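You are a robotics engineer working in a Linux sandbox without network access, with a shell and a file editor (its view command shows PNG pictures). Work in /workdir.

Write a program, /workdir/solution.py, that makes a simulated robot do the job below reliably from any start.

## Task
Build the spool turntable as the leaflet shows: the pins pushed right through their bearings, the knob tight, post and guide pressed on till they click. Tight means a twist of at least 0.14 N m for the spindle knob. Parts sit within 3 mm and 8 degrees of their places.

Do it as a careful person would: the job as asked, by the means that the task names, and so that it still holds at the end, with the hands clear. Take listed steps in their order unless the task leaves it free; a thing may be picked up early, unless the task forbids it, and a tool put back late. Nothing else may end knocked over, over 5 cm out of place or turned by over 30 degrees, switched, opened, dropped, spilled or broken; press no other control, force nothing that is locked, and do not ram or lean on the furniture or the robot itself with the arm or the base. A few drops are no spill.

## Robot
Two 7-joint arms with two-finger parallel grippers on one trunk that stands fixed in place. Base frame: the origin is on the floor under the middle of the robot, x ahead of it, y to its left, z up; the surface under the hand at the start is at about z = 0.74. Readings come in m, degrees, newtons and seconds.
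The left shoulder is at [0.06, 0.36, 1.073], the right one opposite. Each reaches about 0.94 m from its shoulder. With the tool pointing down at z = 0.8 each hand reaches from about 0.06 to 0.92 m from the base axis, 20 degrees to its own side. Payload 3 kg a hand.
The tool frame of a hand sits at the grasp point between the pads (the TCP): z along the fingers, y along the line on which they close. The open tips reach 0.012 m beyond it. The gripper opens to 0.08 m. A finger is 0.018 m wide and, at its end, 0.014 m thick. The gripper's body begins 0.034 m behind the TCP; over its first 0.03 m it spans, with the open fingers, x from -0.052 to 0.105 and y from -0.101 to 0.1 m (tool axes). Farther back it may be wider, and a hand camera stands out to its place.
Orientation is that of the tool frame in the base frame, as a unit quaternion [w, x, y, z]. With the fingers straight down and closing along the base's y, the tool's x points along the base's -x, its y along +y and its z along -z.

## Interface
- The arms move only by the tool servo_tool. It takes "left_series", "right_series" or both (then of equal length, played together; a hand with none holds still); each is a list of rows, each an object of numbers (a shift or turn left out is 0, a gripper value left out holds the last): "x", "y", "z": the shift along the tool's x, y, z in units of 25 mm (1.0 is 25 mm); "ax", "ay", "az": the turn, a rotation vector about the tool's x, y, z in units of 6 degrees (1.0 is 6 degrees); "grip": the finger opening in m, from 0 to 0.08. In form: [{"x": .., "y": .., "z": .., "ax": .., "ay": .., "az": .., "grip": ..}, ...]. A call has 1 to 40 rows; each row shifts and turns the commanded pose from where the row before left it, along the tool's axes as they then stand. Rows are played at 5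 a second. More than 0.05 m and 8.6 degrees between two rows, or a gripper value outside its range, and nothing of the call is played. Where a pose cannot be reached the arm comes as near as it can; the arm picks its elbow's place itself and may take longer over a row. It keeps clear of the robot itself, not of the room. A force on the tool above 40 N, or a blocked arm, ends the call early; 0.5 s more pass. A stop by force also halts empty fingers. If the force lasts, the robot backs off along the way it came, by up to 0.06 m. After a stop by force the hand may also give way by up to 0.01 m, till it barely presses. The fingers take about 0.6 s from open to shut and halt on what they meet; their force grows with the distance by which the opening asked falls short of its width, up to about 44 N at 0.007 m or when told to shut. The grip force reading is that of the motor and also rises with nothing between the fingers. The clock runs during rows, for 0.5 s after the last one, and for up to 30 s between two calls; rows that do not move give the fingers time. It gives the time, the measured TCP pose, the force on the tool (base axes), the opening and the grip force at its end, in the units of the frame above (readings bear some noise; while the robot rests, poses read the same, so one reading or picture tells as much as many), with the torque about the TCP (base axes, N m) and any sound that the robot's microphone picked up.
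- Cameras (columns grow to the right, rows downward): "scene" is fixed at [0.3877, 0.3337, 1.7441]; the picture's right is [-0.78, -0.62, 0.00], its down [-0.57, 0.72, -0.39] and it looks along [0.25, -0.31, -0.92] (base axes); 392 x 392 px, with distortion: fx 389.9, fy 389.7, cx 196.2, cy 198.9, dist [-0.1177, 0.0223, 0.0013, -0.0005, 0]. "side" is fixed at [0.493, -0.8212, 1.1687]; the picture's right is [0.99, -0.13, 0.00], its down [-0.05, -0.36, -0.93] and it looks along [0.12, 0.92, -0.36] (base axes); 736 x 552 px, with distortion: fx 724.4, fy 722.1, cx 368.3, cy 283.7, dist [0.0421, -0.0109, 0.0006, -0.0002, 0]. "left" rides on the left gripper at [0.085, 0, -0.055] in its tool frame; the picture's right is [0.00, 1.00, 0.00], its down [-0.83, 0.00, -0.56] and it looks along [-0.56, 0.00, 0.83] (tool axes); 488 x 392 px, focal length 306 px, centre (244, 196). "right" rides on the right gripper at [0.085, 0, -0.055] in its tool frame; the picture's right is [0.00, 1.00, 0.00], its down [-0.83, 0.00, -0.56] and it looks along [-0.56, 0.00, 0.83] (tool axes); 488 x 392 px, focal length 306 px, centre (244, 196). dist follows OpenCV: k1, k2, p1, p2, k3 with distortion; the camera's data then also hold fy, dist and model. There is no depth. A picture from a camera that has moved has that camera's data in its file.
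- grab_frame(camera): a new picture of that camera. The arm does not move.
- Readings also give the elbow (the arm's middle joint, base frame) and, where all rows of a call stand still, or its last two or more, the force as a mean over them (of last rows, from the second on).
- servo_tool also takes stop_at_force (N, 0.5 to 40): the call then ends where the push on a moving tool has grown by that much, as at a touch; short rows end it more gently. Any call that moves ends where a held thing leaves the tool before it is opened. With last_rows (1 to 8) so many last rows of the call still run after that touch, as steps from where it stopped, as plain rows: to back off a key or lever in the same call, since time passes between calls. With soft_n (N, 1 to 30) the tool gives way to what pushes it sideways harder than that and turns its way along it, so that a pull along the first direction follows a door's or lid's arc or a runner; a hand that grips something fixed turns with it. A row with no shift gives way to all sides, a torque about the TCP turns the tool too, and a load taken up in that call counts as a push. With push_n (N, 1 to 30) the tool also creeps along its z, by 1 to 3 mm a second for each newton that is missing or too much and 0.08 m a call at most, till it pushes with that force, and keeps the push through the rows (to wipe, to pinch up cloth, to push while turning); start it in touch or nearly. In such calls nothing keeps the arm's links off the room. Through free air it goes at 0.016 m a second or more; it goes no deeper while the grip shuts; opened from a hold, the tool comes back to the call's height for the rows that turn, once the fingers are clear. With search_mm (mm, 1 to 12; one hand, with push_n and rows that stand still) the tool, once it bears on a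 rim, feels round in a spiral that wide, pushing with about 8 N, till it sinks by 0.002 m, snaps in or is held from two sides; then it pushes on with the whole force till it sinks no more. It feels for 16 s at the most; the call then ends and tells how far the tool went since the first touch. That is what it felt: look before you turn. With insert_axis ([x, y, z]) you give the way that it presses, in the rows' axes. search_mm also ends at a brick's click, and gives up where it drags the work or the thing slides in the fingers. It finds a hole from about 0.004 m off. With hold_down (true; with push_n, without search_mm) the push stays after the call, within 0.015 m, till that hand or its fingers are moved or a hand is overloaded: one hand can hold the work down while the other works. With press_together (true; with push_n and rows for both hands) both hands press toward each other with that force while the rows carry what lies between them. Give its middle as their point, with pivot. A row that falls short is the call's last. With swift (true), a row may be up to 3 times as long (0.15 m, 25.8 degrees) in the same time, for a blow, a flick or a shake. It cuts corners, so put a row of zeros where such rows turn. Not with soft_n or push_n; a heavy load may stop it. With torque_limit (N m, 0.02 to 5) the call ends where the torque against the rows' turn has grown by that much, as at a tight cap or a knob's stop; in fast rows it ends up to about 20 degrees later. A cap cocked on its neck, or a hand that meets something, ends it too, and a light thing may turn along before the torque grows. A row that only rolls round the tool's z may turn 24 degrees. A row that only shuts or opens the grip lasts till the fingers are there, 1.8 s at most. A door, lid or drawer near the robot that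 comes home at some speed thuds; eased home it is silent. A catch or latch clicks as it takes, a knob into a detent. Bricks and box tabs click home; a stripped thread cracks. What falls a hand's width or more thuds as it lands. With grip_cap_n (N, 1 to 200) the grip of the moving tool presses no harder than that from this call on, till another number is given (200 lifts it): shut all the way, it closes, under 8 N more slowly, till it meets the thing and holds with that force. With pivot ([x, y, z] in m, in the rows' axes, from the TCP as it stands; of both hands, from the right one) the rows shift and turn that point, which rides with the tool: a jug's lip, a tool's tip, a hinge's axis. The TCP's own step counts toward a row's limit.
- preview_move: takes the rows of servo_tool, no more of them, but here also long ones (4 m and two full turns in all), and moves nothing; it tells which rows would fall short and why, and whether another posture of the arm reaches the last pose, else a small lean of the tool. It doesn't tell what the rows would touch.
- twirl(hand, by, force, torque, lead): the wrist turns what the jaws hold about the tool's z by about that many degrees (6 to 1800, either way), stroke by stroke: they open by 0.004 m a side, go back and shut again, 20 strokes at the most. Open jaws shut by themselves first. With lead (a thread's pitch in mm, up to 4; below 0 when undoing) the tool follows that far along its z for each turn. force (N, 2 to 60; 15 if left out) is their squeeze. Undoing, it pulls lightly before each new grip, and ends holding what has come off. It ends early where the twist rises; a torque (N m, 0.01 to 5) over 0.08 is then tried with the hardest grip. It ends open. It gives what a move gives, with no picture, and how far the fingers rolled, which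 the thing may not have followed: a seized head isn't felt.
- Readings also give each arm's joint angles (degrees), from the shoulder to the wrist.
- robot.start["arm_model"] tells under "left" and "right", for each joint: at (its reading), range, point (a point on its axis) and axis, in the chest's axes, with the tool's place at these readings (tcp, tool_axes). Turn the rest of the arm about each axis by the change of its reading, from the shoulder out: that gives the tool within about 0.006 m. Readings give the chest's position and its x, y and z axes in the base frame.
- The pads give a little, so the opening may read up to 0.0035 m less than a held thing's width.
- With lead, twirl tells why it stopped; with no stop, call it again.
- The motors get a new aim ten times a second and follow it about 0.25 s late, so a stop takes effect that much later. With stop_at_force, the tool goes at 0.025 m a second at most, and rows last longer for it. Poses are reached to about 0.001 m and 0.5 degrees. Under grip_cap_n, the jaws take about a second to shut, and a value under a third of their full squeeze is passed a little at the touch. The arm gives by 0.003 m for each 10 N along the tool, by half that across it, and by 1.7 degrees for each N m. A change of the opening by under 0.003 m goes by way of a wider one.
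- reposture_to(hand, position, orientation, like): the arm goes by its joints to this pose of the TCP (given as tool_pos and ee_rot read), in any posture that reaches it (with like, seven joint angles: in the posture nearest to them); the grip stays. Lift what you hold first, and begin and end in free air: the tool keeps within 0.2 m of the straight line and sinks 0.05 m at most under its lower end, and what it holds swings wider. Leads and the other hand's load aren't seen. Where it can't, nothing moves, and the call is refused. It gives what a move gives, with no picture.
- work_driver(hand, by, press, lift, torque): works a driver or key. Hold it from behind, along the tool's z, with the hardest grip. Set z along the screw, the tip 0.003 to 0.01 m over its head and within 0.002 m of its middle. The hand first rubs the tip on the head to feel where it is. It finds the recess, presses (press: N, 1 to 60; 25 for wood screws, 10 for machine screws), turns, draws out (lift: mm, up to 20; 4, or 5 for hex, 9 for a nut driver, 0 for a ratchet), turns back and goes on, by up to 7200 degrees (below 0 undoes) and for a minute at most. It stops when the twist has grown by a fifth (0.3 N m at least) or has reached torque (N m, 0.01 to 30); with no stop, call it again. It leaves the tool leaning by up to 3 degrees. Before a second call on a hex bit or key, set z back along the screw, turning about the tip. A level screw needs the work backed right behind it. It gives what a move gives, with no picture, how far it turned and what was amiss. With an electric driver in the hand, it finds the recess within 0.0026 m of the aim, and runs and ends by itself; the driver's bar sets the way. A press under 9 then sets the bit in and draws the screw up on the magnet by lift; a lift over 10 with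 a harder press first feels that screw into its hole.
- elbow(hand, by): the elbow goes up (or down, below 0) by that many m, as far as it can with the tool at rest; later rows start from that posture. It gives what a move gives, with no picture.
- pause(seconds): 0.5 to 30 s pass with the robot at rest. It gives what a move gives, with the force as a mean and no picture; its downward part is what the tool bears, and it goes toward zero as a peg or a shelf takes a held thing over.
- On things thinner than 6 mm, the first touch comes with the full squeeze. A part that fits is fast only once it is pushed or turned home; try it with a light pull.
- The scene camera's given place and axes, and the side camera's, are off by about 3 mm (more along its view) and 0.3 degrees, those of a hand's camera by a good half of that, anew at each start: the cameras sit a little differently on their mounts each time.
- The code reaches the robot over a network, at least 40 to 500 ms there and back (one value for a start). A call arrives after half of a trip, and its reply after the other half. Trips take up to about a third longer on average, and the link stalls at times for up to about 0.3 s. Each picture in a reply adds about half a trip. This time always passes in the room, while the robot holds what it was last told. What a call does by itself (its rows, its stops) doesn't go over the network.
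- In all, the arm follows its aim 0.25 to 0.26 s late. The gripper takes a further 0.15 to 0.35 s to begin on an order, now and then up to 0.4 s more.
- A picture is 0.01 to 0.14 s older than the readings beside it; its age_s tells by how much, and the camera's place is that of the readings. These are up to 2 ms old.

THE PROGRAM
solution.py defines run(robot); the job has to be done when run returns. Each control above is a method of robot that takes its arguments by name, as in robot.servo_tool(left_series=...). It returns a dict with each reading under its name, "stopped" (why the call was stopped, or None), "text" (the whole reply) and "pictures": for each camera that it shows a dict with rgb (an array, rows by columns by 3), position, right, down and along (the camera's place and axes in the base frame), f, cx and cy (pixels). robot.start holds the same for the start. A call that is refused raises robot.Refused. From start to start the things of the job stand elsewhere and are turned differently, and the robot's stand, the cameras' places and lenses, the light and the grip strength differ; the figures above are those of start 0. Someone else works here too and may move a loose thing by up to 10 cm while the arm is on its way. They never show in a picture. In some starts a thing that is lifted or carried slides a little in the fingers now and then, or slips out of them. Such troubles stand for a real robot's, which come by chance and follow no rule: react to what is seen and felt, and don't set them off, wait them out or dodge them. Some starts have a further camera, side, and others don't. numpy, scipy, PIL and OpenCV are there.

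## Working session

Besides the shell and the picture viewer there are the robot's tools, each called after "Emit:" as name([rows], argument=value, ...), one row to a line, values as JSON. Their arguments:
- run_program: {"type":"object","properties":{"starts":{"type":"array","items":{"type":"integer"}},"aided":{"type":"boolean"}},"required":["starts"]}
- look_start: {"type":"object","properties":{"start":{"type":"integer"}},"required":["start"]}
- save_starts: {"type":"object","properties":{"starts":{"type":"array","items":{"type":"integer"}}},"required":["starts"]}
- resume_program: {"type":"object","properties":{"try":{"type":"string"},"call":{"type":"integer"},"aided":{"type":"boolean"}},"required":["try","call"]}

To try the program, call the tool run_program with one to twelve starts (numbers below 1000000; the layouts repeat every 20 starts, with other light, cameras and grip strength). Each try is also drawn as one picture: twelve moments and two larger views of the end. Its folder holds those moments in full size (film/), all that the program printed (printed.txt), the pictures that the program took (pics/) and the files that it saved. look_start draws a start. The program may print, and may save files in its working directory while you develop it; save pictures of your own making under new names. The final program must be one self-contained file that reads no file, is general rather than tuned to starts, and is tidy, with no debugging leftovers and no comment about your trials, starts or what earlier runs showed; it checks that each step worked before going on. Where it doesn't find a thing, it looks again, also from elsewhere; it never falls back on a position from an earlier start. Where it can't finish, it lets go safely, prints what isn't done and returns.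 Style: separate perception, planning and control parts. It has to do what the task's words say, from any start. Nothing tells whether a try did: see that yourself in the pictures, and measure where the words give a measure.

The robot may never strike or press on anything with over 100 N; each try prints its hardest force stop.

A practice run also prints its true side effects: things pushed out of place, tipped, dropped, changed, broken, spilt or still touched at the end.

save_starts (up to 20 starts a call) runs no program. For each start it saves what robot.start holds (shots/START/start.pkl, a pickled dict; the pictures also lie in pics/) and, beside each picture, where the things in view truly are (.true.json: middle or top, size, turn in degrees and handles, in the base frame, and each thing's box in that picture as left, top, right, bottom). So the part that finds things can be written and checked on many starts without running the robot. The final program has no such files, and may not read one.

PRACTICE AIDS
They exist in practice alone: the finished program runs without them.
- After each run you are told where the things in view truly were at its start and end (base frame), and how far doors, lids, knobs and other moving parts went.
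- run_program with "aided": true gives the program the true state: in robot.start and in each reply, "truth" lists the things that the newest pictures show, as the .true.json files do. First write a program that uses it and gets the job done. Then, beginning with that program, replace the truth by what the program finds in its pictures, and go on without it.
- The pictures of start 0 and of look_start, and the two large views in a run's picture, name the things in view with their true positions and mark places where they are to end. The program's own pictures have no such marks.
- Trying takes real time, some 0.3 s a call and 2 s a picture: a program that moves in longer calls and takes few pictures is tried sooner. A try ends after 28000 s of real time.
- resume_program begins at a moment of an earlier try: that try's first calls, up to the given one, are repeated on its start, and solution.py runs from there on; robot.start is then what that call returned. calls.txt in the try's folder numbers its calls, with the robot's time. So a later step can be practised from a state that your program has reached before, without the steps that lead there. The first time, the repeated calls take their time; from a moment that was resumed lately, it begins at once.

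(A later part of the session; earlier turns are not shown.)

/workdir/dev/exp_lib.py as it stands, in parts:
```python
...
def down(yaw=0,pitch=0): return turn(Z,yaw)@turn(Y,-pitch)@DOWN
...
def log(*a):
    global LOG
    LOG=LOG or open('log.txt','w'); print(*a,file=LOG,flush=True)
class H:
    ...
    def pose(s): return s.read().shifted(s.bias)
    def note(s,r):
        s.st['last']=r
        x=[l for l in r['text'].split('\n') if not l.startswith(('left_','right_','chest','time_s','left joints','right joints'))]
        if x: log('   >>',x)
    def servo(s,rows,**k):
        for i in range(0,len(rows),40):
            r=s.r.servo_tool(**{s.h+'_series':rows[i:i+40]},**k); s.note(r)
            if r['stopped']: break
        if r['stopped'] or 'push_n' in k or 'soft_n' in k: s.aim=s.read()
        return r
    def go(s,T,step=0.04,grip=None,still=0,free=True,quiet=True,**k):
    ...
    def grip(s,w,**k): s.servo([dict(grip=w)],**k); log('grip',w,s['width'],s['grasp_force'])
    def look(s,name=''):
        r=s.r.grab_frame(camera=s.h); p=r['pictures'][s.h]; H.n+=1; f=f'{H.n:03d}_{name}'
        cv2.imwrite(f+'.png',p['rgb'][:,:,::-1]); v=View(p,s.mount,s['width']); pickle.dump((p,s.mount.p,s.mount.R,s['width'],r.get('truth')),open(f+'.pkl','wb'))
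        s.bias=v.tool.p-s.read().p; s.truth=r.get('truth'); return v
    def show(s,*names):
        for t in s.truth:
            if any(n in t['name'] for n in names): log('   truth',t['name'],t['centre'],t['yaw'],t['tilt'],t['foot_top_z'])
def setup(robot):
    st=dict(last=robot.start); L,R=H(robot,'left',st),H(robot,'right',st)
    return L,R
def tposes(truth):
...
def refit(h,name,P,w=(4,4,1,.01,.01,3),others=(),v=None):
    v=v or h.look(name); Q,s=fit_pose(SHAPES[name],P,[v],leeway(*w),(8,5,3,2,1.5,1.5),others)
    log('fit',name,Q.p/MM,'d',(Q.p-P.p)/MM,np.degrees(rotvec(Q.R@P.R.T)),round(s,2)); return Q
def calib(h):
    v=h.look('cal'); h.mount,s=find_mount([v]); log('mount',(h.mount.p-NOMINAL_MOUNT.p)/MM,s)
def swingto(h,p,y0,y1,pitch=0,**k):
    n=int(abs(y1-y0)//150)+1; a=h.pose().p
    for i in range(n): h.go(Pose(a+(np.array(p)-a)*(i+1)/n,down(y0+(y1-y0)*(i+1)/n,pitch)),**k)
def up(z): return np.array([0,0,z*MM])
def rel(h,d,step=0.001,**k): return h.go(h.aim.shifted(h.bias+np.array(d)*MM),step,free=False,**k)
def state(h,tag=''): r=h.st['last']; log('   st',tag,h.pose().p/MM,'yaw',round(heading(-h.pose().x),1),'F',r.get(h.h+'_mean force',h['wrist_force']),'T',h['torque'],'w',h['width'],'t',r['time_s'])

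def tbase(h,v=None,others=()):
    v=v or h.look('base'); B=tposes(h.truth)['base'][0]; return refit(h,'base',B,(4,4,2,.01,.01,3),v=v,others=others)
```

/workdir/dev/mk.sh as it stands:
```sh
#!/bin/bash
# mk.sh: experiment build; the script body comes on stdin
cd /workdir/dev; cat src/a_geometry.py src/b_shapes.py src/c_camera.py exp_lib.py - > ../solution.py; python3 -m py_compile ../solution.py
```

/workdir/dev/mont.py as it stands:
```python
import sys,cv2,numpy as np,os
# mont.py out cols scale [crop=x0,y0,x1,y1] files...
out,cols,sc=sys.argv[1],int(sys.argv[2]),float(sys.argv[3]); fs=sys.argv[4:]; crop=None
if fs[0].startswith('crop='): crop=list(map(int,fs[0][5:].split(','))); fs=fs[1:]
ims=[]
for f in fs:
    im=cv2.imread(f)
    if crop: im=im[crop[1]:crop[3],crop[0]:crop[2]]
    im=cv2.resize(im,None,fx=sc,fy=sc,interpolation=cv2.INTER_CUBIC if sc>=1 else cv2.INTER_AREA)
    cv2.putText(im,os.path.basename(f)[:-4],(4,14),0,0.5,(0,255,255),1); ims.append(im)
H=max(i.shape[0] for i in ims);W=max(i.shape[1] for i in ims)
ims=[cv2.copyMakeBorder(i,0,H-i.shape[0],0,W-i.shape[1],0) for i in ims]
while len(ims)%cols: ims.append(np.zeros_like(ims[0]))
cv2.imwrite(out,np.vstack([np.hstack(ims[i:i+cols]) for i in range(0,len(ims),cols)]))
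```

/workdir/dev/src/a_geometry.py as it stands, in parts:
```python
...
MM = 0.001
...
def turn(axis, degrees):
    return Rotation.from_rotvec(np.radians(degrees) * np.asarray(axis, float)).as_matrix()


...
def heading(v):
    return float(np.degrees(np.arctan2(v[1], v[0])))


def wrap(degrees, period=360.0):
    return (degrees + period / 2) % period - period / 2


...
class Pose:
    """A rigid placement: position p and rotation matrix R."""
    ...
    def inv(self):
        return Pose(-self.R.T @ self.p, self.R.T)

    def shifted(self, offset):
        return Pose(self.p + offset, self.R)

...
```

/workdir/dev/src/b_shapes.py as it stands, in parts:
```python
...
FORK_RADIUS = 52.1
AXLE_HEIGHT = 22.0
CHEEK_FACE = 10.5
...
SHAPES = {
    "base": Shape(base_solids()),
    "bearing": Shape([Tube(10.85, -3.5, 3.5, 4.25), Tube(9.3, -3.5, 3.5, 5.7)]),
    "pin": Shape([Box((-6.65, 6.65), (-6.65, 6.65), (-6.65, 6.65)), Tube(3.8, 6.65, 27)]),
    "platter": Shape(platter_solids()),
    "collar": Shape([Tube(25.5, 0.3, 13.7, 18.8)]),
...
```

Emit:
resume_program(try="006_start3", call=48, aided=true)

```text
start 3: the program crashed; ended at 219 s after 107 calls; force stops 1, the hardest at 40 N; side effects: tt pin1 is still touched; picture: runs/008_start3/film.png
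truly, at the start (base frame, m): turntable base middle [0.535, 0.011, 0.772], turned 30.0 degrees; ball bearing middle [0.539, 0.399, 0.757], turned -6.0 degrees; axle pin middle [0.449, 0.407, 0.753], turned 174.0 degrees; ball bearing middle [0.533, 0.344, 0.757], turned -6.0 degrees; axle pin middle [0.444, 0.353, 0.753], turned 174.0 degrees; ball bearing middle [0.528, 0.289, 0.757], turned -6.0 degrees; axle pin middle [0.438, 0.298, 0.753], turned 174.0 degrees; spool platter middle [0.498, -0.235, 0.756], turned -90.0 degrees; ball bearing middle [0.478, 0.254, 0.749], turned -96.0 degrees; spool collar middle [0.508, -0.394, 0.753], turned 178.0 degrees; spindle knob middle [0.363, -0.287, 0.746], turned 21.0 degrees; guide post middle [0.521, 0.204, 0.777], turned -96.0 degrees; filament guide middle [0.426, 0.179, 0.762], turned 160.0 degrees; platter tray middle [0.498, -0.28, 0.746], turned -90.0 degrees; bearing tray middle [0.471, 0.305, 0.748], turned -96.0 degrees; turntable leaflet middle [0.835, 0.098, 0.873], turned -85.0 degrees
truly, at the end (base frame, m): turntable base middle [0.538, 0.009, 0.772], turned 28.0 degrees; ball bearing middle [0.513, 0.046, 0.761], turned -2.0 degrees; axle pin middle [0.513, 0.055, 0.762], turned 179.0 degrees; ball bearing middle [0.465, -0.03, 0.761], turned -174.0 degrees; axle pin middle [0.436, -0.047, 0.761], turned -29.0 degrees; ball bearing middle [0.555, -0.032, 0.761], turned 58.0 degrees; axle pin middle [0.438, 0.298, 0.753], turned 174.0 degrees; spool platter middle [0.498, -0.235, 0.756], turned -90.0 degrees; ball bearing middle [0.478, 0.254, 0.749], turned -96.0 degrees; spool collar middle [0.508, -0.394, 0.753], turned 178.0 degrees; spindle knob middle [0.363, -0.287, 0.746], turned 21.0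 degrees; guide post middle [0.521, 0.204, 0.777], turned -95.0 degrees; filament guide middle [0.426, 0.18, 0.762], turned 160.0 degrees; platter tray middle [0.498, -0.28, 0.746], turned -90.0 degrees; bearing tray middle [0.471, 0.305, 0.748], turned -96.0 degrees; printed pulley middle [0.398, -0.68, 0.753], turned -90.0 degrees
Traceback (most recent call last):
  File "solution.py", line 576, in run
    T2=tposes(L.truth); d=min(np.linalg.norm((p.p-T2['base'][0].p)[:2]) for p in T2['pin'] if np.linalg.norm(p.p-L.pose().p)<0.02)
                          ~~~^^^^^^^^^^^^^^^^^^^^^^^^^^^^^^^^^^^^^^^^^^^^^^^^^^^^^^^^^^^^^^^^^^^^^^^^^^^^^^^^^^^^^^^^^^^^^^^^^^^^^
ValueError: min() iterable argument is empty
```

```bash
cd /workdir; grep -v "knob\|0.753\] 174" runs/008_start3/log.txt | sed -E 's/^go left \[[^]]*\]//; s/\] \[[^]]*\] F/] F/; s/ t [0-9.]+$//' | cut -c1-200; ls runs/008_start3/*.png | xargs -n1 basename | tr '\n' ' '
```

```text
mount [ 0.8 -1.2  5.4] 0.9642857142857143
fit pin [439.5 408.4 753. ] d [0.9 0.3 0. ] [-0.   0.   0.6] 0.79
grip 0 0.0132 27.6
held [-2.9  0.   7.9]
fit base [509.5  -4.1 740.1] d [ 0.5 -0.1  0.1] [-0.   0.  -0.3] 0.6
fit pin [508.   -5.1 821.5] d [ 0.1 -1.  -0.5] [ 1.1 -0.1 -0.1] 0.8
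--- trial 60 -0.5 0 0
fit base [509.8  -3.4 740.6] d [0.3 0.7 0.4] [-0.  -0.   0.1] 0.47
 err [0.  0.6 0.1] F [-0.7, -0.2, 0.7]
 err [1.1 0.1 0.4] F [-0.06, 0.19, -0.31]
 err [1.  0.3 0.7] F [-1.63, 1.3, 3.2]
 err [ 1.3 -0.5  0.9] F [-1.02, 1.53, 3.15]
   truth turntable base [0.535, 0.01, 0.772] 29.0 0 [0.74, 0.805]
fit base [510.3  -4.1 740.3] d [ 0.8 -0.   0.2] [-0.  -0.  -0.7] 0.42
 err [ 1.2 -0.7  0.6] F [-0.85, -1.09, 2.88]
 err [1.9 0.1 0.5] F [0.06, 0.08, -0.32]
   truth turntable base [0.535, 0.01, 0.772] 29.0 0 [0.74, 0.805]
   truth axle pin [0.511, 0.082, 0.762] 82.0 89 [0.754, 0.769]
fit base [510.3  -5.  740.4] d [ 1.6 -0.4  0.4] [-0.   0.   0.3] 0.62
--- trial 60 -0.5 0 3
fit base [510.4  -4.4 740.2] d [ 0.1  0.6 -0.2] [-0.  -0.  -0.3] 0.5
 err [-0.1  0.6  1. ] F [0.4, -1.0, 0.5]
 err [-0.6 -0.5 -0.2] F [0.67, -0.12, -0.12]
 err [-0.7 -0.1 -0.4] F [1.04, 2.43, 2.62]
   truth turntable base [0.535, 0.009, 0.772] 29.0 0 [0.74, 0.805]
fit base [510.2  -5.  740.2] d [-0.1 -0.  -0.2] [-0. -0. -0.] 0.39
 err [ 0.4 -0.2 -0.6] F [-0.77, 0.0, -0.03]
 err [-0.3 -0.8 -0.7] F [-0.24, 0.15, -0.06]
   truth turntable base [0.535, 0.01, 0.772] 29.0 0 [0.74, 0.805]
   truth axle pin [0.51, 0.08, 0.762] 75.0 90 [0.755, 0.769]
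fit base [510.2  -4.9 740.2] d [ 1.4 -0.4  0.2] [-0.   0.   0.2] 0.6
--- trial 60 -1 1 0
fit base [510.2  -4.4 740.8] d [0.  0.5 0.6] [-0.  -0.   0.1] 0.47
 err [-0.3 -0.   0.5] F [0.7, -0.5, 0.9]
 err [ 0.6 -1.1  0.8] F [1.52, 1.18, 2.99]
 err [ 0.5 -1.8  1.2] F [2.07, 1.94, 4.82]
 err [ 0.6 -0.6  1.1] F [1.82, 3.45, 5.2]
   truth turntable base [0.535, 0.009, 0.772] 29.0 0 [0.74, 0.805]
fit base [510.2  -5.8 740.2] d [-0.  -0.8 -0. ] [-0. -0. -0.] 0.38
 err [ 0.7 -3.2  0.7] F [0.61, -1.58, 4.2]
 err [-0.4 -2.2 -1.6] F [0.05, -0.17, -0.05]
   truth turntable base [0.535, 0.009, 0.772] 29.0 0 [0.74, 0.805]
   truth axle pin [0.509, 0.079, 0.759] 53.0 90 [0.752, 0.766]
fit base [509.8  -6.  740.3] d [ 1.  -0.5  0.3] [-0.   0.   0.5] 0.59
--- trial 60 0 -1 5
fit base [510.2  -5.9 740. ] d [ 0.4  0.2 -0.2] [-0.  -0.  -0.4] 0.48
 err [ 0.3 -0.  -0. ] F [-0.4, 0.1, 1.4]
 err [0.3 0.6 0.7] F [-0.13, 0.85, -1.08]
 err [ 0.6  1.3 -1. ] F [-1.22, 3.54, 5.13]
   truth turntable base [0.536, 0.007, 0.772] 29.0 0 [0.74, 0.805]
fit base [510.8  -7.1 740.3] d [ 1.  -1.1  0. ] [-0.   0.  -0.9] 0.4
grip 0.03 0.0301 0.0
fit base [510.5  -7.5 740.2] d [0.7 0.1 0.2] [-0.   0.  -0.1] 0.6
   truth turntable base [0.536, 0.007, 0.772] 29.0 0 [0.74, 0.805]
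   truth axle pin [0.511, 0.053, 0.762] -173.0 90 [0.754, 0.769]
fit pin [434.3 353.9 753. ] d [ 0.7 -0.2  0. ] [-0.   0.  -0.2] 0.61
   >> ['stops so far: 1, the hardest at 40 N', 'stopped in row 2 (left hand): the force on the tool passed its limit at 40 N (the readings are from after the stop); the commanded pose is now the measu
   >> ['stops so far: 1, the hardest at 40 N']
grip 0 0.0131 28.0
held [1.  0.  7.6]
   >> ["left hand out of reach, approached as far as the arm can: row 6 (row 6: the arm can't take that pose from this posture; short by 0.015 m and 0.0 degrees)", 'stops so far: 1, the hardest at 40 
   >> ['stops so far: 1, the hardest at 40 N']
   >> ['stops so far: 1, the hardest at 40 N']
fit base [510.2  -7.2 739.8] d [ 0.4  0.3 -0.2] [-0. -0. -0.] 0.6
fit pin [440.3 -47.3 822.6] d [-0.2 -0.1 -0.3] [-0.2  0.7  0.2] 0.64
--- trial 180 -0.5 0 0
   >> ['stops so far: 1, the hardest at 40 N']
   >> ['stops so far: 1, the hardest at 40 N']
   >> ['stops so far: 1, the hardest at 40 N']
fit base [510.6  -7.  740.2] d [0.4 0.3 0.5] [-0.   0.  -0.3] 0.55
   >> ['stops so far: 1, the hardest at 40 N']
   >> ['stops so far: 1, the hardest at 40 N']
 err [-0.1  0.7 -0.6] F [-0.1, 0.3, 0.6]
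   >> ['stops so far: 1, the hardest at 40 N']
 err [0.2 1.7 0.3] F [0.31, -1.24, 0.11]
   >> ['stops so far: 1, the hardest at 40 N']
   >> ['stops so far: 1, the hardest at 40 N']
 err [0.1 1.5 1. ] F [0.13, -0.25, -0.12]
   >> ['stops so far: 1, the hardest at 40 N']
 err [0.3 1.5 0.7] F [-2.43, -1.27, 2.7]
   truth turntable base [0.538, 0.009, 0.772] 29.0 0 [0.74, 0.805]
fit base [510.6  -6.8 738.3] d [ 0.4  0.4 -1.5] [ 0. -0.  0.] 0.27
   >> ['stops so far: 1, the hardest at 40 N']
   >> ['stops so far: 1, the hardest at 40 N']
 err [1.2 2.1 0.7] F [1.89, -0.03, 3.02]
   >> ['stops so far: 1, the hardest at 40 N']
 err [ 2.   1.7 -0. ] F [-0.19, 0.11, -0.12]
   truth turntable base [0.538, 0.009, 0.772] 28.0 0 [0.74, 0.805]
   truth axle pin [0.513, 0.055, 0.762] 179.0 90 [0.754, 0.769]
   truth axle pin [0.436, -0.047, 0.761] -29.0 90 [0.754, 0.768]
001_cal.png 002_pin.png 003_gripped.png 004_over.png 005_pre.png 006_in.png 007_out.png 008_base.png 009_pre.png 010_in.png 011_out.png 012_base.png 013_pre.png 014_in.png 015_out.png 016_base.png 017_pre.png 018_in.png 019_base.png 020_pin.png 021_gripped.png 022_over.png 023_pre.png 024_in.png 025_out.png film.png 
```

```bash
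cd /workdir; python3 dev/mont.py v/a.png 3 0.9 runs/008_start3/{004_over,005_pre,019_base,021_gripped,022_over,023_pre}.png; sed -n '84,95p' runs/008_start3/calls.txt | cut -c1-150; sed -i "s/'left joints','right joints'/'left joints','right joints','stops so far'/" dev/exp_lib.py; wc -l runs/008_start3/calls.txt
```

```text
84 116.3 s servo_tool
85 117.2 s servo_tool
86 119.8 s servo_tool
87 124.5 s servo_tool
88 125.3 s servo_tool
89 125.5 s grab_frame
90 126.5 s servo_tool
91 128.7 s servo_tool
92 132.5 s servo_tool
93 132.7 s grab_frame
94 133.8 s servo_tool
95 135.0 s servo_tool
155 runs/008_start3/calls.txt
```

View /workdir/v/a.png

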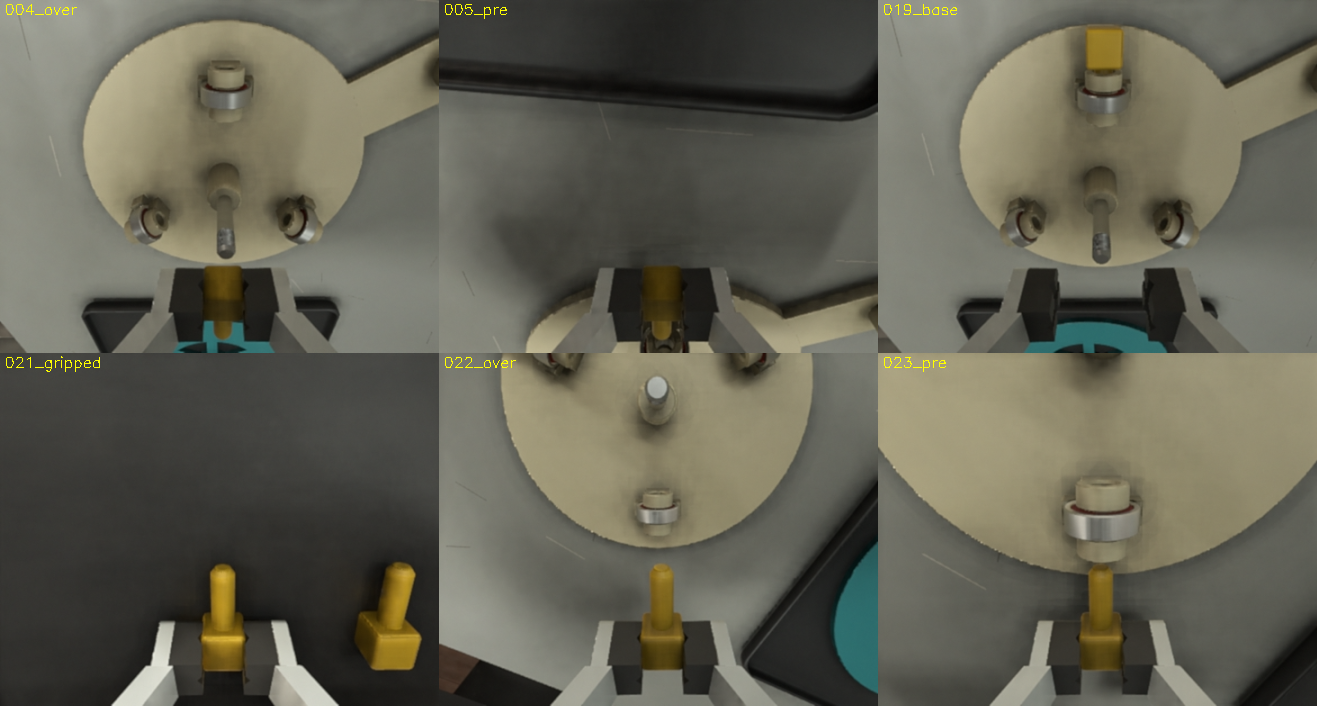

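```bash
cd /workdir; awk '$1>48 && /grab/ {n++; if(n==19) print}' runs/008_start3/calls.txt; python3 - <<'E'
import json,numpy as np,cv2
j=json.load(open('start0/pics/000_side.json')); print({k:j[k] for k in j if k!='rgb'})
R=np.array([j['right'],j['down'],j['along']]).T; p=np.array(j['position'])
K=np.array([[j['f'],0,j['cx']],[0,j['fy'],j['cy']],[0,0,1]])
for px,y in (((197,150),-0.1173),((184,132),-0.1173),((205,118),-0.1173),((218,137),-0.1173),((283,181),-0.205),((324,181),-0.205),((268,100),-0.13),((333,100),-0.13)):
    n=cv2.undistortPoints(np.array([[px]],float),K,np.array(j['dist']))[0,0]; d=R@np.r_[n,1]; q=p+d*(y-p[1])/d[1]; print(px,((q-[0.5167,-0.1053,0.989])*1000).round())
E
```

```text
128 177.9 s grab_frame
{'position': [0.493, -0.8212, 1.1687], 'right': [0.9916, -0.1294, 0.0], 'down': [-0.0469, -0.3593, -0.932], 'along': [0.1206, 0.9242, -0.3624], 'f': 724.4, 'cx': 368.3, 'cy': 283.7, 'fy': 722.1, 'dist': [0.0421, -0.0109, 0.0006, -0.0002, 0], 'model': 'radial', 'age_s': 0.047}
(197, 150) [-96. -12.  48.]
(184, 132) [-106.  -12.   66.]
(205, 118) [-86. -12.  78.]
(218, 137) [-75. -12.  60.]
(283, 181) [ -17. -100.   37.]
(324, 181) [  18. -100.   36.]
(268, 100) [-27. -25.  95.]
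(333, 100) [ 33. -25.  95.]
```

```bash
cd /workdir/dev; ./mk.sh <<'E'
def run(robot):
    L,R=setup(robot)
    L.go(Pose([0.50,0.15,1.0],down()),grip=0.08); calib(L); T=tposes(L.truth); B=T['base'][0]
    y0=0; pins=[p for p in T['pin'] if p.p[2]<0.756]
    for i,(a,inside) in enumerate([(180,0),(300,1)]):
        P=pins[i]; pit=0; yaw=heading(P.z)-180*inside
        swingto(L,P.p+up(100),y0,yaw,pit,grip=0.034)
        L.go(Pose(P.p+up(45),down(yaw,pit))); P=refit(L,'pin',P,(4,4,.1,.01,.01,2)); yaw=heading(P.z)-180*inside
        G=Pose(P.p+up(7.5)-0.003*P.z,down(yaw,pit)); L.go(G.shifted(up(15))); L.go(G,0.01); L.grip(0,grip_cap_n=200); v=L.look('gripped'); G=L.pose(); held=G.inv()@P; held.p[1]=0; log('held',held.p/MM)
        L.go(G.shifted(up(100)),0.02)
        def at(r,z=0,t=0):
            F=B@Pose(R=turn(Z,a)); Rr=down(heading(-F.x)+180*inside,pit); return Pose(F([(FORK_RADIUS+CHEEK_FACE+7+r)*MM,t*MM,(AXLE_HEIGHT+z)*MM])-Rr@held.p,Rr)
        y0=wrap(heading(B.x)+a+180+180*inside+75)-75
        lookat=lambda:at(10 if inside else -70,60)
        swingto(L,lookat().p+up(30),yaw,y0,pit); L.go(lookat()); v=L.look('over'); B=tbase(L,v); refit(L,'pin',v.tool@held,(1,1,1,1,1,1),v=v)
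        z,t=-0.7,0
        L.go(at(26,60)); L.go(at(26,10)); L.go(at(25,z,t)); v=L.look('pre'); L.go(at(23,z,t)); L.go(at(22,z,t),quiet=False)
        u=(B@Pose(R=turn(Z,a))).x
        rel(L,-5.5*u,still=4,quiet=False)
        rel(L,-17*u,push_n=3,still=3,quiet=False); L.go(at(-2,0,t),0.001,still=3,quiet=False)
        v=L.look('in'); L.show('base'); refit(L,'base',B,v=v)
        L.grip(0.03); rel(L,[0,0,60],0.02); L.go(lookat()); B=tbase(L); L.show('pin','base'); rel(L,[0,0,40],0.02)
    F=B@Pose(R=turn(Z,60)); yaw=wrap(heading(F.y),180)
    L.go(Pose(F([0.060,0,0.1]),down(yaw)),grip=0.05);L.go(Pose(F([0.060,0,0.05]),down(yaw)));L.go(Pose(F([0.060,0,0.033]),down(yaw)),0.002,stop_at_force=3,quiet=False)
    L.grip(0,grip_cap_n=10); L.look('pinch'); L.grip(0,grip_cap_n=30); L.servo([{}]*5); state(L); L.grip(0.05); rel(L,[0,0,80],0.02); B=tbase(L); L.show('pin','base')
    L.go(Pose([0.42,0.42,1.0],down()))
    R.go(Pose(B.p+[0.0,0,0.13],down())); R.go(Pose(B.p+[0.0,0,0.09],down())); calib(R); B=tbase(R)
    P=T['platter'][0] if 'platter' in T else Pose([0.498,-0.235,0.746]); R.go(Pose(P.p+up(100),down())); R.go(Pose(P.p+up(60),down())); P=refit(R,'platter',P,(4,4,.1,.01,.01,10))
    R.go(Pose(P.p+up(40),down()),grip=0.055); R.go(Pose(P.p+up(20),down()),0.01); R.grip(0); held=R.pose().inv()@P
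    rel(R,[0,0,100],0.02); R.go(Pose(B.p+up(120),down())); R.go(Pose(B.p+up(95),down()),0.01)
    v=R.look('plat'); P=refit(R,'platter',v.tool@held,(2,2,2,2,2,2),v=v); held=v.tool.inv()@P; log('held',held.p/MM); R.show('platter','base')
    refit(R,'base',B,v=v,others=[(SHAPES['platter'],P)])
    for z in (70,68,66.5): R.go(Pose(B.p+up(z)-down()@held.p,down()),quiet=False)
    rel(R,[0,0,-36],stop_at_force=4); state(R); R.look('platin'); R.show('platter','base')
    R.grip(0.05); rel(R,[0,0,50],0.01); R.look('platdone'); R.show('platter','base','pin')
    R.go(Pose([0.42,-0.40,1.0],down()))
    P=T['flat'][0]; L.go(Pose(P.p+up(100),down()),grip=0.04); L.go(Pose(P.p+up(55),down())); P=refit(L,'bearing',P,(4,4,.1,.01,.01,.01)); L.show('post','guide')
E
```

```text
(no output)
```

Emit:
resume_program(try="008_start3", call=129, aided=true)

```text
start 3: the program ran to its end; ended at 310 s after 93 calls; force stops 0; side effects: none; picture: runs/009_start3/film.png
truly, at the start (base frame, m): turntable base middle [0.535, 0.011, 0.772], turned 30.0 degrees; ball bearing middle [0.539, 0.399, 0.757], turned -6.0 degrees; axle pin middle [0.449, 0.407, 0.753], turned 174.0 degrees; ball bearing middle [0.533, 0.344, 0.757], turned -6.0 degrees; axle pin middle [0.444, 0.353, 0.753], turned 174.0 degrees; ball bearing middle [0.528, 0.289, 0.757], turned -6.0 degrees; axle pin middle [0.438, 0.298, 0.753], turned 174.0 degrees; spool platter middle [0.498, -0.235, 0.756], turned -90.0 degrees; ball bearing middle [0.478, 0.254, 0.749], turned -96.0 degrees; spool collar middle [0.508, -0.394, 0.753], turned 178.0 degrees; spindle knob middle [0.363, -0.287, 0.746], turned 21.0 degrees; guide post middle [0.521, 0.204, 0.777], turned -96.0 degrees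; filament guide middle [0.426, 0.179, 0.762], turned 160.0 degrees; platter tray middle [0.498, -0.28, 0.746], turned -90.0 degrees; bearing tray middle [0.471, 0.305, 0.748], turned -96.0 degrees; turntable leaflet middle [0.835, 0.098, 0.873], turned -85.0 degrees
truly, at the end (base frame, m): turntable base middle [0.535, 0.01, 0.772], turned 29.0 degrees; ball bearing middle [0.51, 0.048, 0.761], turned -1.0 degrees; axle pin middle [0.51, 0.054, 0.762], turned 179.0 degrees; ball bearing middle [0.463, -0.03, 0.761], turned -61.0 degrees; axle pin middle [0.457, -0.033, 0.762], turned -61.0 degrees; ball bearing middle [0.553, -0.031, 0.761], turned 57.0 degrees; axle pin middle [0.559, -0.035, 0.762], turned 58.0 degrees; spool platter middle [0.509, -0.005, 0.782], turned -90.0 degrees; ball bearing middle [0.478, 0.254, 0.749], turned -96.0 degrees; spool collar middle [0.508, -0.394, 0.753], turned 178.0 degrees; spindle knob middle [0.363, -0.287, 0.746], turned 21.0 degrees; guide post middle [0.521, 0.204, 0.777], turned -95.0 degrees; filament guide middle [0.426, 0.179, 0.762], turned 160.0 degrees; bearing tray middle [0.471, 0.305, 0.748], turned -96.0 degrees; platter tray middle [0.498, -0.28, 0.746], turned -90.0 degrees; printed pulley middle [0.398, -0.68, 0.753], turned -90.0 degrees
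```

```bash
cd /workdir; cat > dev/lg.sh <<'E'
#!/bin/bash
sed -E 's/^go (left|right) \[[^]]*\]//; s/\] \[[^]]*\] F/] F/; s/ t [0-9.]+$//; s/  +/ /g' $1/log.txt | cut -c1-${2:-260}
E
chmod +x dev/lg.sh; dev/lg.sh runs/009_start3 | grep -v "knob\|0.753\] 174\|tray\|fit pin"; python3 dev/mont.py v/a.png 3 0.9 runs/009_start3/*_{pinch,plat,platdone}.png
```

```text
mount [ 0.8 -1.2 5.4] 1.0
grip 0 0.0132 27.6
held [-4.9 0. 8.3]
fit base [510.6 -7.3 740.2] d [0.8 0.2 0.2] [ 0. -0. 0.] 0.57
 err [ 0.3 0.2 -0.2] F [-0.7, -0.2, 0.7]
 err [-0.6 1.5 0.6] F [0.41, -0.89, -0.07]
 err [-1.5 0.6 0.1] F [-1.47, -1.26, 2.97]
 err [-1.5 0.1 -0.4] F [-2.75, 0.29, 1.49]
 truth turntable base [0.536, 0.008, 0.772] 28.0 0 [0.74, 0.805]
fit base [510.6 -6.4 739.9] d [ 0.1 0.9 -0.2] [ 0. -0. -0.4] 0.38
grip 0.03 0.0303 0.0
fit base [511.4 -6.5 740.2] d [0.6 0.1 0.2] [ 0. -0. -0.2] 0.6
 truth turntable base [0.537, 0.008, 0.772] 29.0 0 [0.74, 0.805]
 truth axle pin [0.512, 0.054, 0.762] 179.0 90 [0.754, 0.769]
 truth axle pin [0.458, -0.035, 0.762] -61.0 90 [0.754, 0.769]
grip 0 0.0134 28.7
held [4.3 0. 7.9]
fit base [511.3 -6.6 739.7] d [ 0.5 -0.1 -0.3] [ 0. -0. -0.2] 0.63
 err [0.7 0.5 0.5] F [-0.5, 0.6, -0.6]
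 err [ 0.8 -0. 0.9] F [-0.39, -0.05, -0.33]
 err [ 0.5 -0.2 0.5] F [1.06, -1.16, 3.34]
 err [ 0.7 0. -0.1] F [2.68, -2.16, 1.88]
 truth turntable base [0.535, 0.009, 0.772] 29.0 0 [0.74, 0.805]
fit base [510.6 -6.2 739.7] d [-0.7 0.4 -0.1] [ 0. -0. 0.6] 0.44
grip 0.03 0.0301 0.0
fit base [509.8 -5.5 740. ] d [ 1. -0. -0.] [ 0. -0. -0.] 0.62
 truth turntable base [0.535, 0.009, 0.772] 29.0 0 [0.74, 0.805]
 truth axle pin [0.51, 0.055, 0.762] 179.0 90 [0.754, 0.769]
 truth axle pin [0.457, -0.034, 0.762] -61.0 90 [0.754, 0.769]
 truth axle pin [0.56, -0.036, 0.762] 62.0 90 [0.754, 0.769]
 err [-0.5 0.1 1.1] F [0.4, -0.8, 0.1]
grip 0 0.0348 8.1
grip 0 0.0348 27.1
 st [510.6 53.9 774. ] yaw -1.3 F [0.11, -0.35, 0.1] T [0.05, -0.1, 0.0] w 0.0348
grip 0.05 0.0497 0.1
fit base [510. -4.5 740.5] d [1.2 0. 0.5] [ 0. -0. -0.1] 0.7
 truth turntable base [0.535, 0.01, 0.772] 29.0 0 [0.74, 0.805]
 truth axle pin [0.51, 0.055, 0.762] 179.0 90 [0.754, 0.769]
 truth axle pin [0.457, -0.033, 0.762] -61.0 90 [0.754, 0.769]
 truth axle pin [0.559, -0.035, 0.762] 59.0 90 [0.754, 0.769]
mount [ 0.5 1.4 -0.7] 0.9166666666666666
fit base [508.4 -4.5 740.2] d [-0.3 0.1 0.2] [-0. 0. -0.3] 0.67
fit platter [ 497.9 -234.8 746. ] d [-0.1 0.2 -0. ] [-0. -0. 0.6] 0.72
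grip 0 0.0354 28.0
fit platter [507.4 -2.9 815.8] d [ 0.2 0.4 -1.3] [-0.2 -0.1 -1.2] 0.65
held [ 0. 0. 21.4]
 truth turntable base [0.535, 0.01, 0.772] 29.0 0 [0.74, 0.805]
 truth spool platter [0.508, -0.003, 0.826] -90.0 0 [0.816, 0.836]
fit base [508.4 -4.3 740.4] d [-0. 0.1 0.2] [-0. 0. 0.] 0.41
 err [ 0.5 -0.1 0. ] F [0.1, 0.3, -0.9]
 err [-0.2 -0.9 0.2] F [0.2, -0.4, -0.1]
 err [-0.3 -0.6 -0.2] F [-0.2, 1.4, -0.8]
 >> ["stopped in row 37 (right hand): the force on the tool changed by as much as was asked; the commanded pose now lies on the row's line, as far along as the tool got"]
 st [509.1 -4.9 793.9] yaw -0.0 F [-0.7, -0.4, 0.8] T [0.04, 0.01, 0.0] w 0.0354
 truth turntable base [0.535, 0.01, 0.772] 29.0 0 [0.74, 0.805]
 truth spool platter [0.509, -0.005, 0.782] -90.0 0 [0.772, 0.792]
grip 0.05 0.0507 0.1
 truth turntable base [0.535, 0.01, 0.772] 29.0 0 [0.74, 0.805]
 truth axle pin [0.51, 0.054, 0.762] 179.0 90 [0.754, 0.769]
 truth axle pin [0.457, -0.033, 0.762] -61.0 90 [0.754, 0.769]
 truth axle pin [0.559, -0.035, 0.762] 58.0 90 [0.754, 0.769]
 truth spool platter [0.509, -0.005, 0.782] -90.0 0 [0.772, 0.792]
fit bearing [479.3 253.9 749. ] d [ 1.3 -0.1 0. ] [-0. -0. -0.] 0.75
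 truth guide post [0.521, 0.204, 0.777] -95.0 0 [0.746, 0.809]
 truth filament guide [0.426, 0.179, 0.762] 160.0 0 [0.746, 0.778]
```

View /workdir/v/a.png

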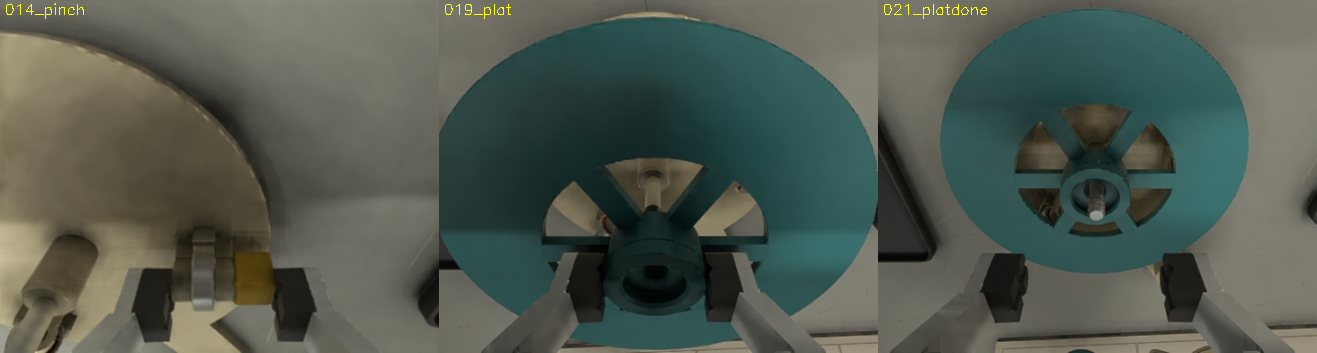

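```bash
cd /workdir/dev; tail -1 ../runs/009_start3/calls.txt; ./mk.sh <<'E'
def run(robot):
    L,R=setup(robot); PL=[(SHAPES['platter'],Pose([0.509,-0.005,0.7723],turn(Z,-90)))]
    L.grip(0.08); calib(L); P=refit(L,'bearing',tposes(L.truth)['flat'][0],(4,4,1,.01,.01,.01))
    L.go(Pose(P.p+up(30),down()),grip=0.04); L.go(Pose(P.p+up(14),down()),0.01); rel(L,[0,0,-7],stop_at_force=3); state(L); rel(L,[0,0,1]); state(L); L.grip(0,grip_cap_n=20); held=L.pose().inv()@P; held.p[1]=0
    rel(L,[0,0,100],0.02); B=Pose([0.509,-0.005,0.74]); L.go(Pose(B.p+up(120),down())); L.go(Pose(B.p+up(100),down())); v=L.look('flat'); B=tbase(L,v,PL); Q=refit(L,'platter',PL[0][1],(3,3,3,1,1,10),v=v)
    P=refit(L,'bearing',v.tool@held,(2,2,2,3,3,.01),v=v); held=v.tool.inv()@P; log('held',held.p/MM)
    B.p[:2]=Q.p[:2]
    for z in (75,72,70): L.go(Pose(B.p+up(z)-down()@held.p,down()),quiet=False)
    L.look('flatpre'); rel(L,[0,0,-20],stop_at_force=4); state(L); L.look('flatin'); L.show('bearing')
    L.grip(0.03); rel(L,[0,0,30],0.01); L.look('flatdone'); L.show('bearing','base')
    L.go(Pose(B.p+up(70),down()),grip=0.013); rel(L,[0,0,-9],stop_at_force=8); state(L); rel(L,[0,0,30],0.01); L.look('flatpushed'); L.show('bearing','base')
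    L.go(Pose([0.42,0.42,1.0],down()),grip=0.08)
    P=Pose([0.508,-0.394,0.746]); R.go(Pose(P.p+up(100),down()),grip=0.08); R.go(Pose(P.p+up(60),down())); calib(R); P=refit(R,'collar',P,(4,4,1,.01,.01,.01))
    R.go(Pose(P.p+up(30),down()),grip=0.07); R.go(Pose(P.p+up(15),down()),0.01); R.grip(0); held=R.pose().inv()@P; held.p[1]=0
    rel(R,[0,0,100],0.02); R.go(Pose(B.p+up(120),down())); R.go(Pose(B.p+up(100),down())); v=R.look('collar')
    P=refit(R,'collar',v.tool@held,(2,2,2,3,3,.01),v=v); held=v.tool.inv()@P; log('held',held.p/MM); Q=refit(R,'platter',PL[0][1],(3,3,3,1,1,10),v=v,others=[(SHAPES['collar'],P)]); B.p[:2]=Q.p[:2]
    for z in (68,58,55): R.go(Pose(B.p+up(z)-down()@held.p,down()),0.005,quiet=False)
    rel(R,[0,0,-20],stop_at_force=4); state(R); R.grip(0.07); rel(R,[0,0,50],0.01); R.look('collardone'); R.show('collar','base'); rel(R,[0,0,30],0.02)
    P=Pose([0.363,-0.287,0.74],turn(Z,30)); R.go(Pose(P.p+up(100),down(30)),grip=0.05); R.go(Pose(P.p+up(60),down(30))); P=refit(R,'knob',P,(4,4,1,.01,.01,10)); yaw=heading(P.x)+22.5
    R.go(Pose(P.p+up(30),down(yaw))); R.go(Pose(P.p+up(14.5),down(yaw)),0.01); R.grip(0); held=R.pose().inv()@P; held.p[1]=0; R.look('knobgrip')
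    rel(R,[0,0,100],0.02); swingto(R,B.p+up(120),yaw,200); R.go(Pose(B.p+up(105),down(200))); v=R.look('knob')
    P=refit(R,'knob',v.tool@held,(2,2,2,3,3,10),v=v); held=v.tool.inv()@P; log('held',held.p/MM); Q=refit(R,'platter',PL[0][1],(3,3,3,1,1,10),v=v,others=[(SHAPES['knob'],P)]); B.p[:2]=Q.p[:2]
    for z in (74,70,68): R.go(Pose(B.p+up(z)-down(200)@held.p,down(200)),0.005,quiet=False)
    rel(R,[0,0,-10],stop_at_force=3); state(R); R.look('knobon'); R.show('knob','base')
    for i in range(4):
        R.servo([dict(az=2)]*6+[{}]*2,push_n=5); state(R)
    R.look('knobturned'); R.show('knob','base')
E
```

```text
222 310.0 s grab_frame
```

Emit:
resume_program(try="009_start3", call=222, aided=true)

```text
start 3: the program ran to its end; ended at 401 s after 66 calls; force stops 2, the hardest at 40 N; side effects: tt base is still touched; picture: runs/010_start3/film.png
truly, at the start (base frame, m): turntable base middle [0.535, 0.011, 0.772], turned 30.0 degrees; ball bearing middle [0.539, 0.399, 0.757], turned -6.0 degrees; axle pin middle [0.449, 0.407, 0.753], turned 174.0 degrees; ball bearing middle [0.533, 0.344, 0.757], turned -6.0 degrees; axle pin middle [0.444, 0.353, 0.753], turned 174.0 degrees; ball bearing middle [0.528, 0.289, 0.757], turned -6.0 degrees; axle pin middle [0.438, 0.298, 0.753], turned 174.0 degrees; spool platter middle [0.498, -0.235, 0.756], turned -90.0 degrees; ball bearing middle [0.478, 0.254, 0.749], turned -96.0 degrees; spool collar middle [0.508, -0.394, 0.753], turned 178.0 degrees; spindle knob middle [0.363, -0.287, 0.746], turned 21.0 degrees; guide post middle [0.521, 0.204, 0.777], turned -96.0 degrees; filament guide middle [0.426, 0.179, 0.762], turned 160.0 degrees; platter tray middle [0.498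, -0.28, 0.746], turned -90.0 degrees; bearing tray middle [0.471, 0.305, 0.748], turned -96.0 degrees; turntable leaflet middle [0.835, 0.098, 0.873], turned -85.0 degrees
truly, at the end (base frame, m): turntable base middle [0.535, 0.011, 0.772], turned 29.0 degrees; ball bearing middle [0.51, 0.049, 0.761], turned -1.0 degrees; axle pin middle [0.51, 0.056, 0.762], turned 179.0 degrees; ball bearing middle [0.464, -0.028, 0.761], turned -61.0 degrees; axle pin middle [0.457, -0.032, 0.762], turned -61.0 degrees; ball bearing middle [0.553, -0.03, 0.761], turned 58.0 degrees; axle pin middle [0.56, -0.034, 0.762], turned 59.0 degrees; spool platter middle [0.509, -0.003, 0.782], turned -91.0 degrees; ball bearing middle [0.509, -0.004, 0.79], turned -86.0 degrees; spool collar middle [0.509, -0.003, 0.784], turned 175.0 degrees; spindle knob middle [0.365, -0.287, 0.746], turned 21.0 degrees; guide post middle [0.521, 0.204, 0.777], turned -95.0 degrees; filament guide middle [0.426, 0.179, 0.762], turned 160.0 degrees; bearing tray middle [0.471, 0.305, 0.748], turned -96.0 degrees; platter tray middle [0.493, -0.286, 0.746], turned -91.0 degrees; turntable leaflet middle [0.835, 0.098, 0.873], turned -85.0 degrees
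```

```bash
cd /workdir; dev/lg.sh runs/010_start3 180| grep -v "tray\|\] .* 90 \["; python3 dev/mont.py v/a.png 3 0.9 runs/010_start3/*_{flat,flatdone,collar,collardone,knobgrip}.png runs/010_start3/01[01]_knob.png
```

```text
grip 0.08 0.0799 0.1
mount [ 1. -1.3 5.3] 0.9642857142857143
fit bearing [479.1 253.8 749.1] d [ 1.1 -0.2 0.1] [-0. -0. 0.] 0.8
 >> ["stopped in row 8 (left hand): the force on the tool changed by as much as was asked; the commanded pose now lies on the row's line, as far along as the tool got"]
 st [480.1 253.4 758. ] yaw -0.1 F [-0.2, -0.1, 1.0] T [-0.02, -0.03, 0.01] w 0.0399
 st [480.6 253.5 758. ] yaw -0.1 F [0.0, -0.5, 1.0] T [-0.01, 0.06, 0.02] w 0.0399
grip 0 0.0215 16.6
fit base [509.3 -4.6 740.2] d [ 0.6 -0. 0.2] [ 0. -0. 0.1] 0.6
fit platter [510.1 -5.3 772.3] d [ 1.1 -0.3 -0. ] [-0. -0.2 0.8] 0.67
fit bearing [508.2 -4.6 829.7] d [ 0.6 -0.1 -0.2] [ 0.1 0.1 -0. ] 0.82
held [ 0.6 -0.1 9.6]
 err [ 0.2 0.5 -0.6] F [-0.9, -0.3, 0.0]
 err [0. 0.6 0.1] F [-0.5, -0.1, -0.1]
 err [-0.8 -0.1 0.2] F [0.2, -0.1, -0.1]
 >> ["stopped in row 8 (left hand): the force on the tool changed by as much as was asked; the commanded pose now lies on the row's line, as far along as the tool got"]
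 st [510.8 -4.1 815.6] yaw 0.1 F [0.7, -0.3, -0.9] T [0.0, 0.03, -0.02] w 0.0215
 truth ball bearing [0.508, -0.004, 0.807] -96.0 1 [0.803, 0.81]
grip 0.03 0.0301 0.1
 truth turntable base [0.535, 0.01, 0.772] 29.0 0 [0.74, 0.805]
 truth ball bearing [0.509, -0.005, 0.794] -96.0 6 [0.789, 0.799]
 >> ["stopped in row 10 (left hand): the force on the tool changed by as much as was asked; the commanded pose now lies on the row's line, as far along as the tool got"]
 st [509.8 -5.6 805.8] yaw 0.1 F [-0.1, 0.6, 1.1] T [0.05, 0.01, 0.02] w 0.0129
 truth turntable base [0.535, 0.01, 0.772] 29.0 0 [0.74, 0.805]
 truth ball bearing [0.509, -0.005, 0.79] -85.0 0 [0.786, 0.793]
mount [ 0.5 1.4 -0.7] 1.0
fit collar [ 508. -393.8 746.2] d [0. 0.2 0.2] [-0. -0. -0.] 0.76
grip 0 0.0528 27.8
fit collar [509. -5.2 824.4] d [-1.8 -0.1 -1.2] [-0.3 4.5 0. ] 0.27
held [ 1.1 -0.1 16.7]
fit platter [508.6 -4.9 772.6] d [-0.4 0.1 0.3] [-0.2 0.2 -1.9] 0.71
 err [-0.6 0.1 1.2] F [0.1, 0.5, -0.5]
 err [-0.8 -0.7 1. ] F [0.0, -0.4, -0.3]
 err [-0.4 0.1 0.7] F [0.0, -0.3, -0.5]
 >> ["stopped in row 10 (right hand): the force on the tool changed by as much as was asked; the commanded pose now lies on the row's line, as far along as the tool got"]
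 st [509.7 -4.2 804.6] yaw 0.0 F [0.4, -0.2, 1.0] T [-0.04, 0.0, 0.0] w 0.0504
grip 0.07 0.0703 0.0
 truth turntable base [0.535, 0.01, 0.772] 29.0 0 [0.74, 0.805]
 truth spool collar [0.508, -0.005, 0.791] 173.0 9 [0.78, 0.802]
fit knob [ 363.2 -286.5 740.5] d [0.2 0.5 0.5] [ 0. -0. 0.2] 0.67
 >> ['stopped in row 2 (right hand): the force on the tool passed its limit at 40 N (the readings are from after the stop); the commanded pose is now the measured one']
grip 0 0.0 19.1
fit knob [507.2 -2.8 820.7] d [-0.7 1.2 0.1] [-1.4 1.9 -7.3] 0.19
held [-0.1 -1.4 24.9]
fit platter [508.4 -3.7 772.2] d [-0.6 1.3 -0.1] [ 0.1 0. -2. ] 0.57
 err [-0.3 -0.6 -1. ] F [-0.1, -0.3, 0.2]
 err [-0.2 -0.3 -0.1] F [0.5, 0.4, 0.2]
 err [-0.2 -0.5 -0.3] F [-0.1, 0.3, -0.6]
 st [508.6 -4.4 823.2] yaw -160.1 F [0.0, 0.4, -0.8] T [-0.02, 0.0, -0.01] w 0.0
 truth turntable base [0.535, 0.01, 0.772] 29.0 0 [0.74, 0.805]
 truth spindle knob [0.365, -0.287, 0.746] 21.0 0 [0.74, 0.753]
 st [509.2 -5.5 817.3] yaw 127.8 F [1.49, -1.27, 4.58] T [-0.01, -0.01, 0.0] w 0.0
 st [508.1 -5.3 817.2] yaw 55.9 F [-1.15, -0.61, 5.21] T [-0.03, 0.01, -0.01] w 0.0
 >> ['stopped in row 8 (right hand): the force on the tool passed its limit at 40 N (the readings are from after the stop); the commanded pose is now the measured one']
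 st [508.6 -6. 817.4] yaw -16.3 F [-3.32, -1.67, 7.19] T [0.07, 0.04, 0.04] w 0.0011
 st [508.9 -5. 817.5] yaw -88.2 F [-1.66, -0.62, 5.99] T [0.01, 0.01, -0.03] w 0.0
 truth turntable base [0.535, 0.011, 0.772] 29.0 0 [0.74, 0.805]
 truth spindle knob [0.365, -0.287, 0.746] 21.0 0 [0.74, 0.753][ WARN:0@0.036] global loadsave.cpp:275 findDecoder imread_('runs/010_start3/01[01]_knob.png'): can't open/read file: check file path/integrity
Traceback (most recent call last):
  File "/workdir/dev/mont.py", line 9, in <module>
    im=cv2.resize(im,None,fx=sc,fy=sc,interpolation=cv2.INTER_CUBIC if sc>=1 else cv2.INTER_AREA)
cv2.error: OpenCV(4.12.0) /io/opencv/modules/imgproc/src/resize.cpp:4208: error: (-215:Assertion failed) !ssize.empty() in function 'resize'
```

View /workdir/v/a.png

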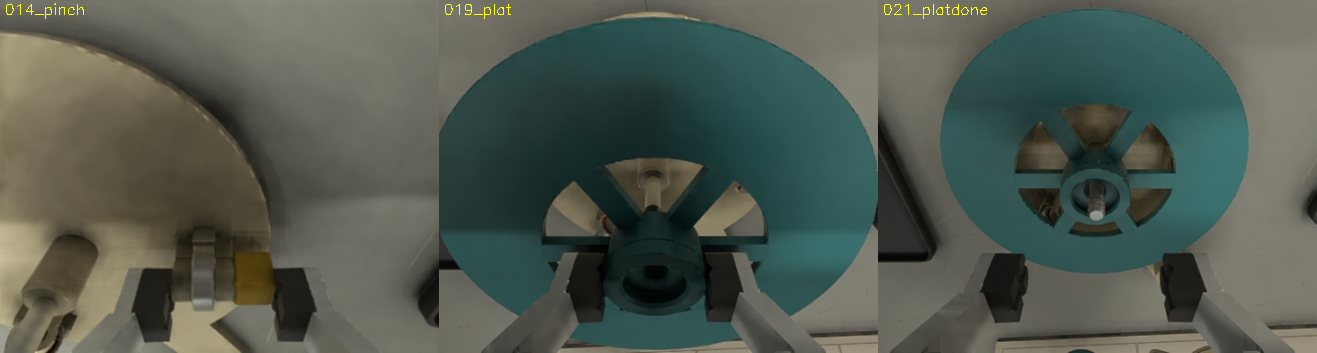

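```bash
cd /workdir; python3 dev/mont.py v/a.png 3 0.9 runs/010_start3/*_{flat,flatdone,collar,collardone,knobgrip}.png
```

```text
(no output)
```

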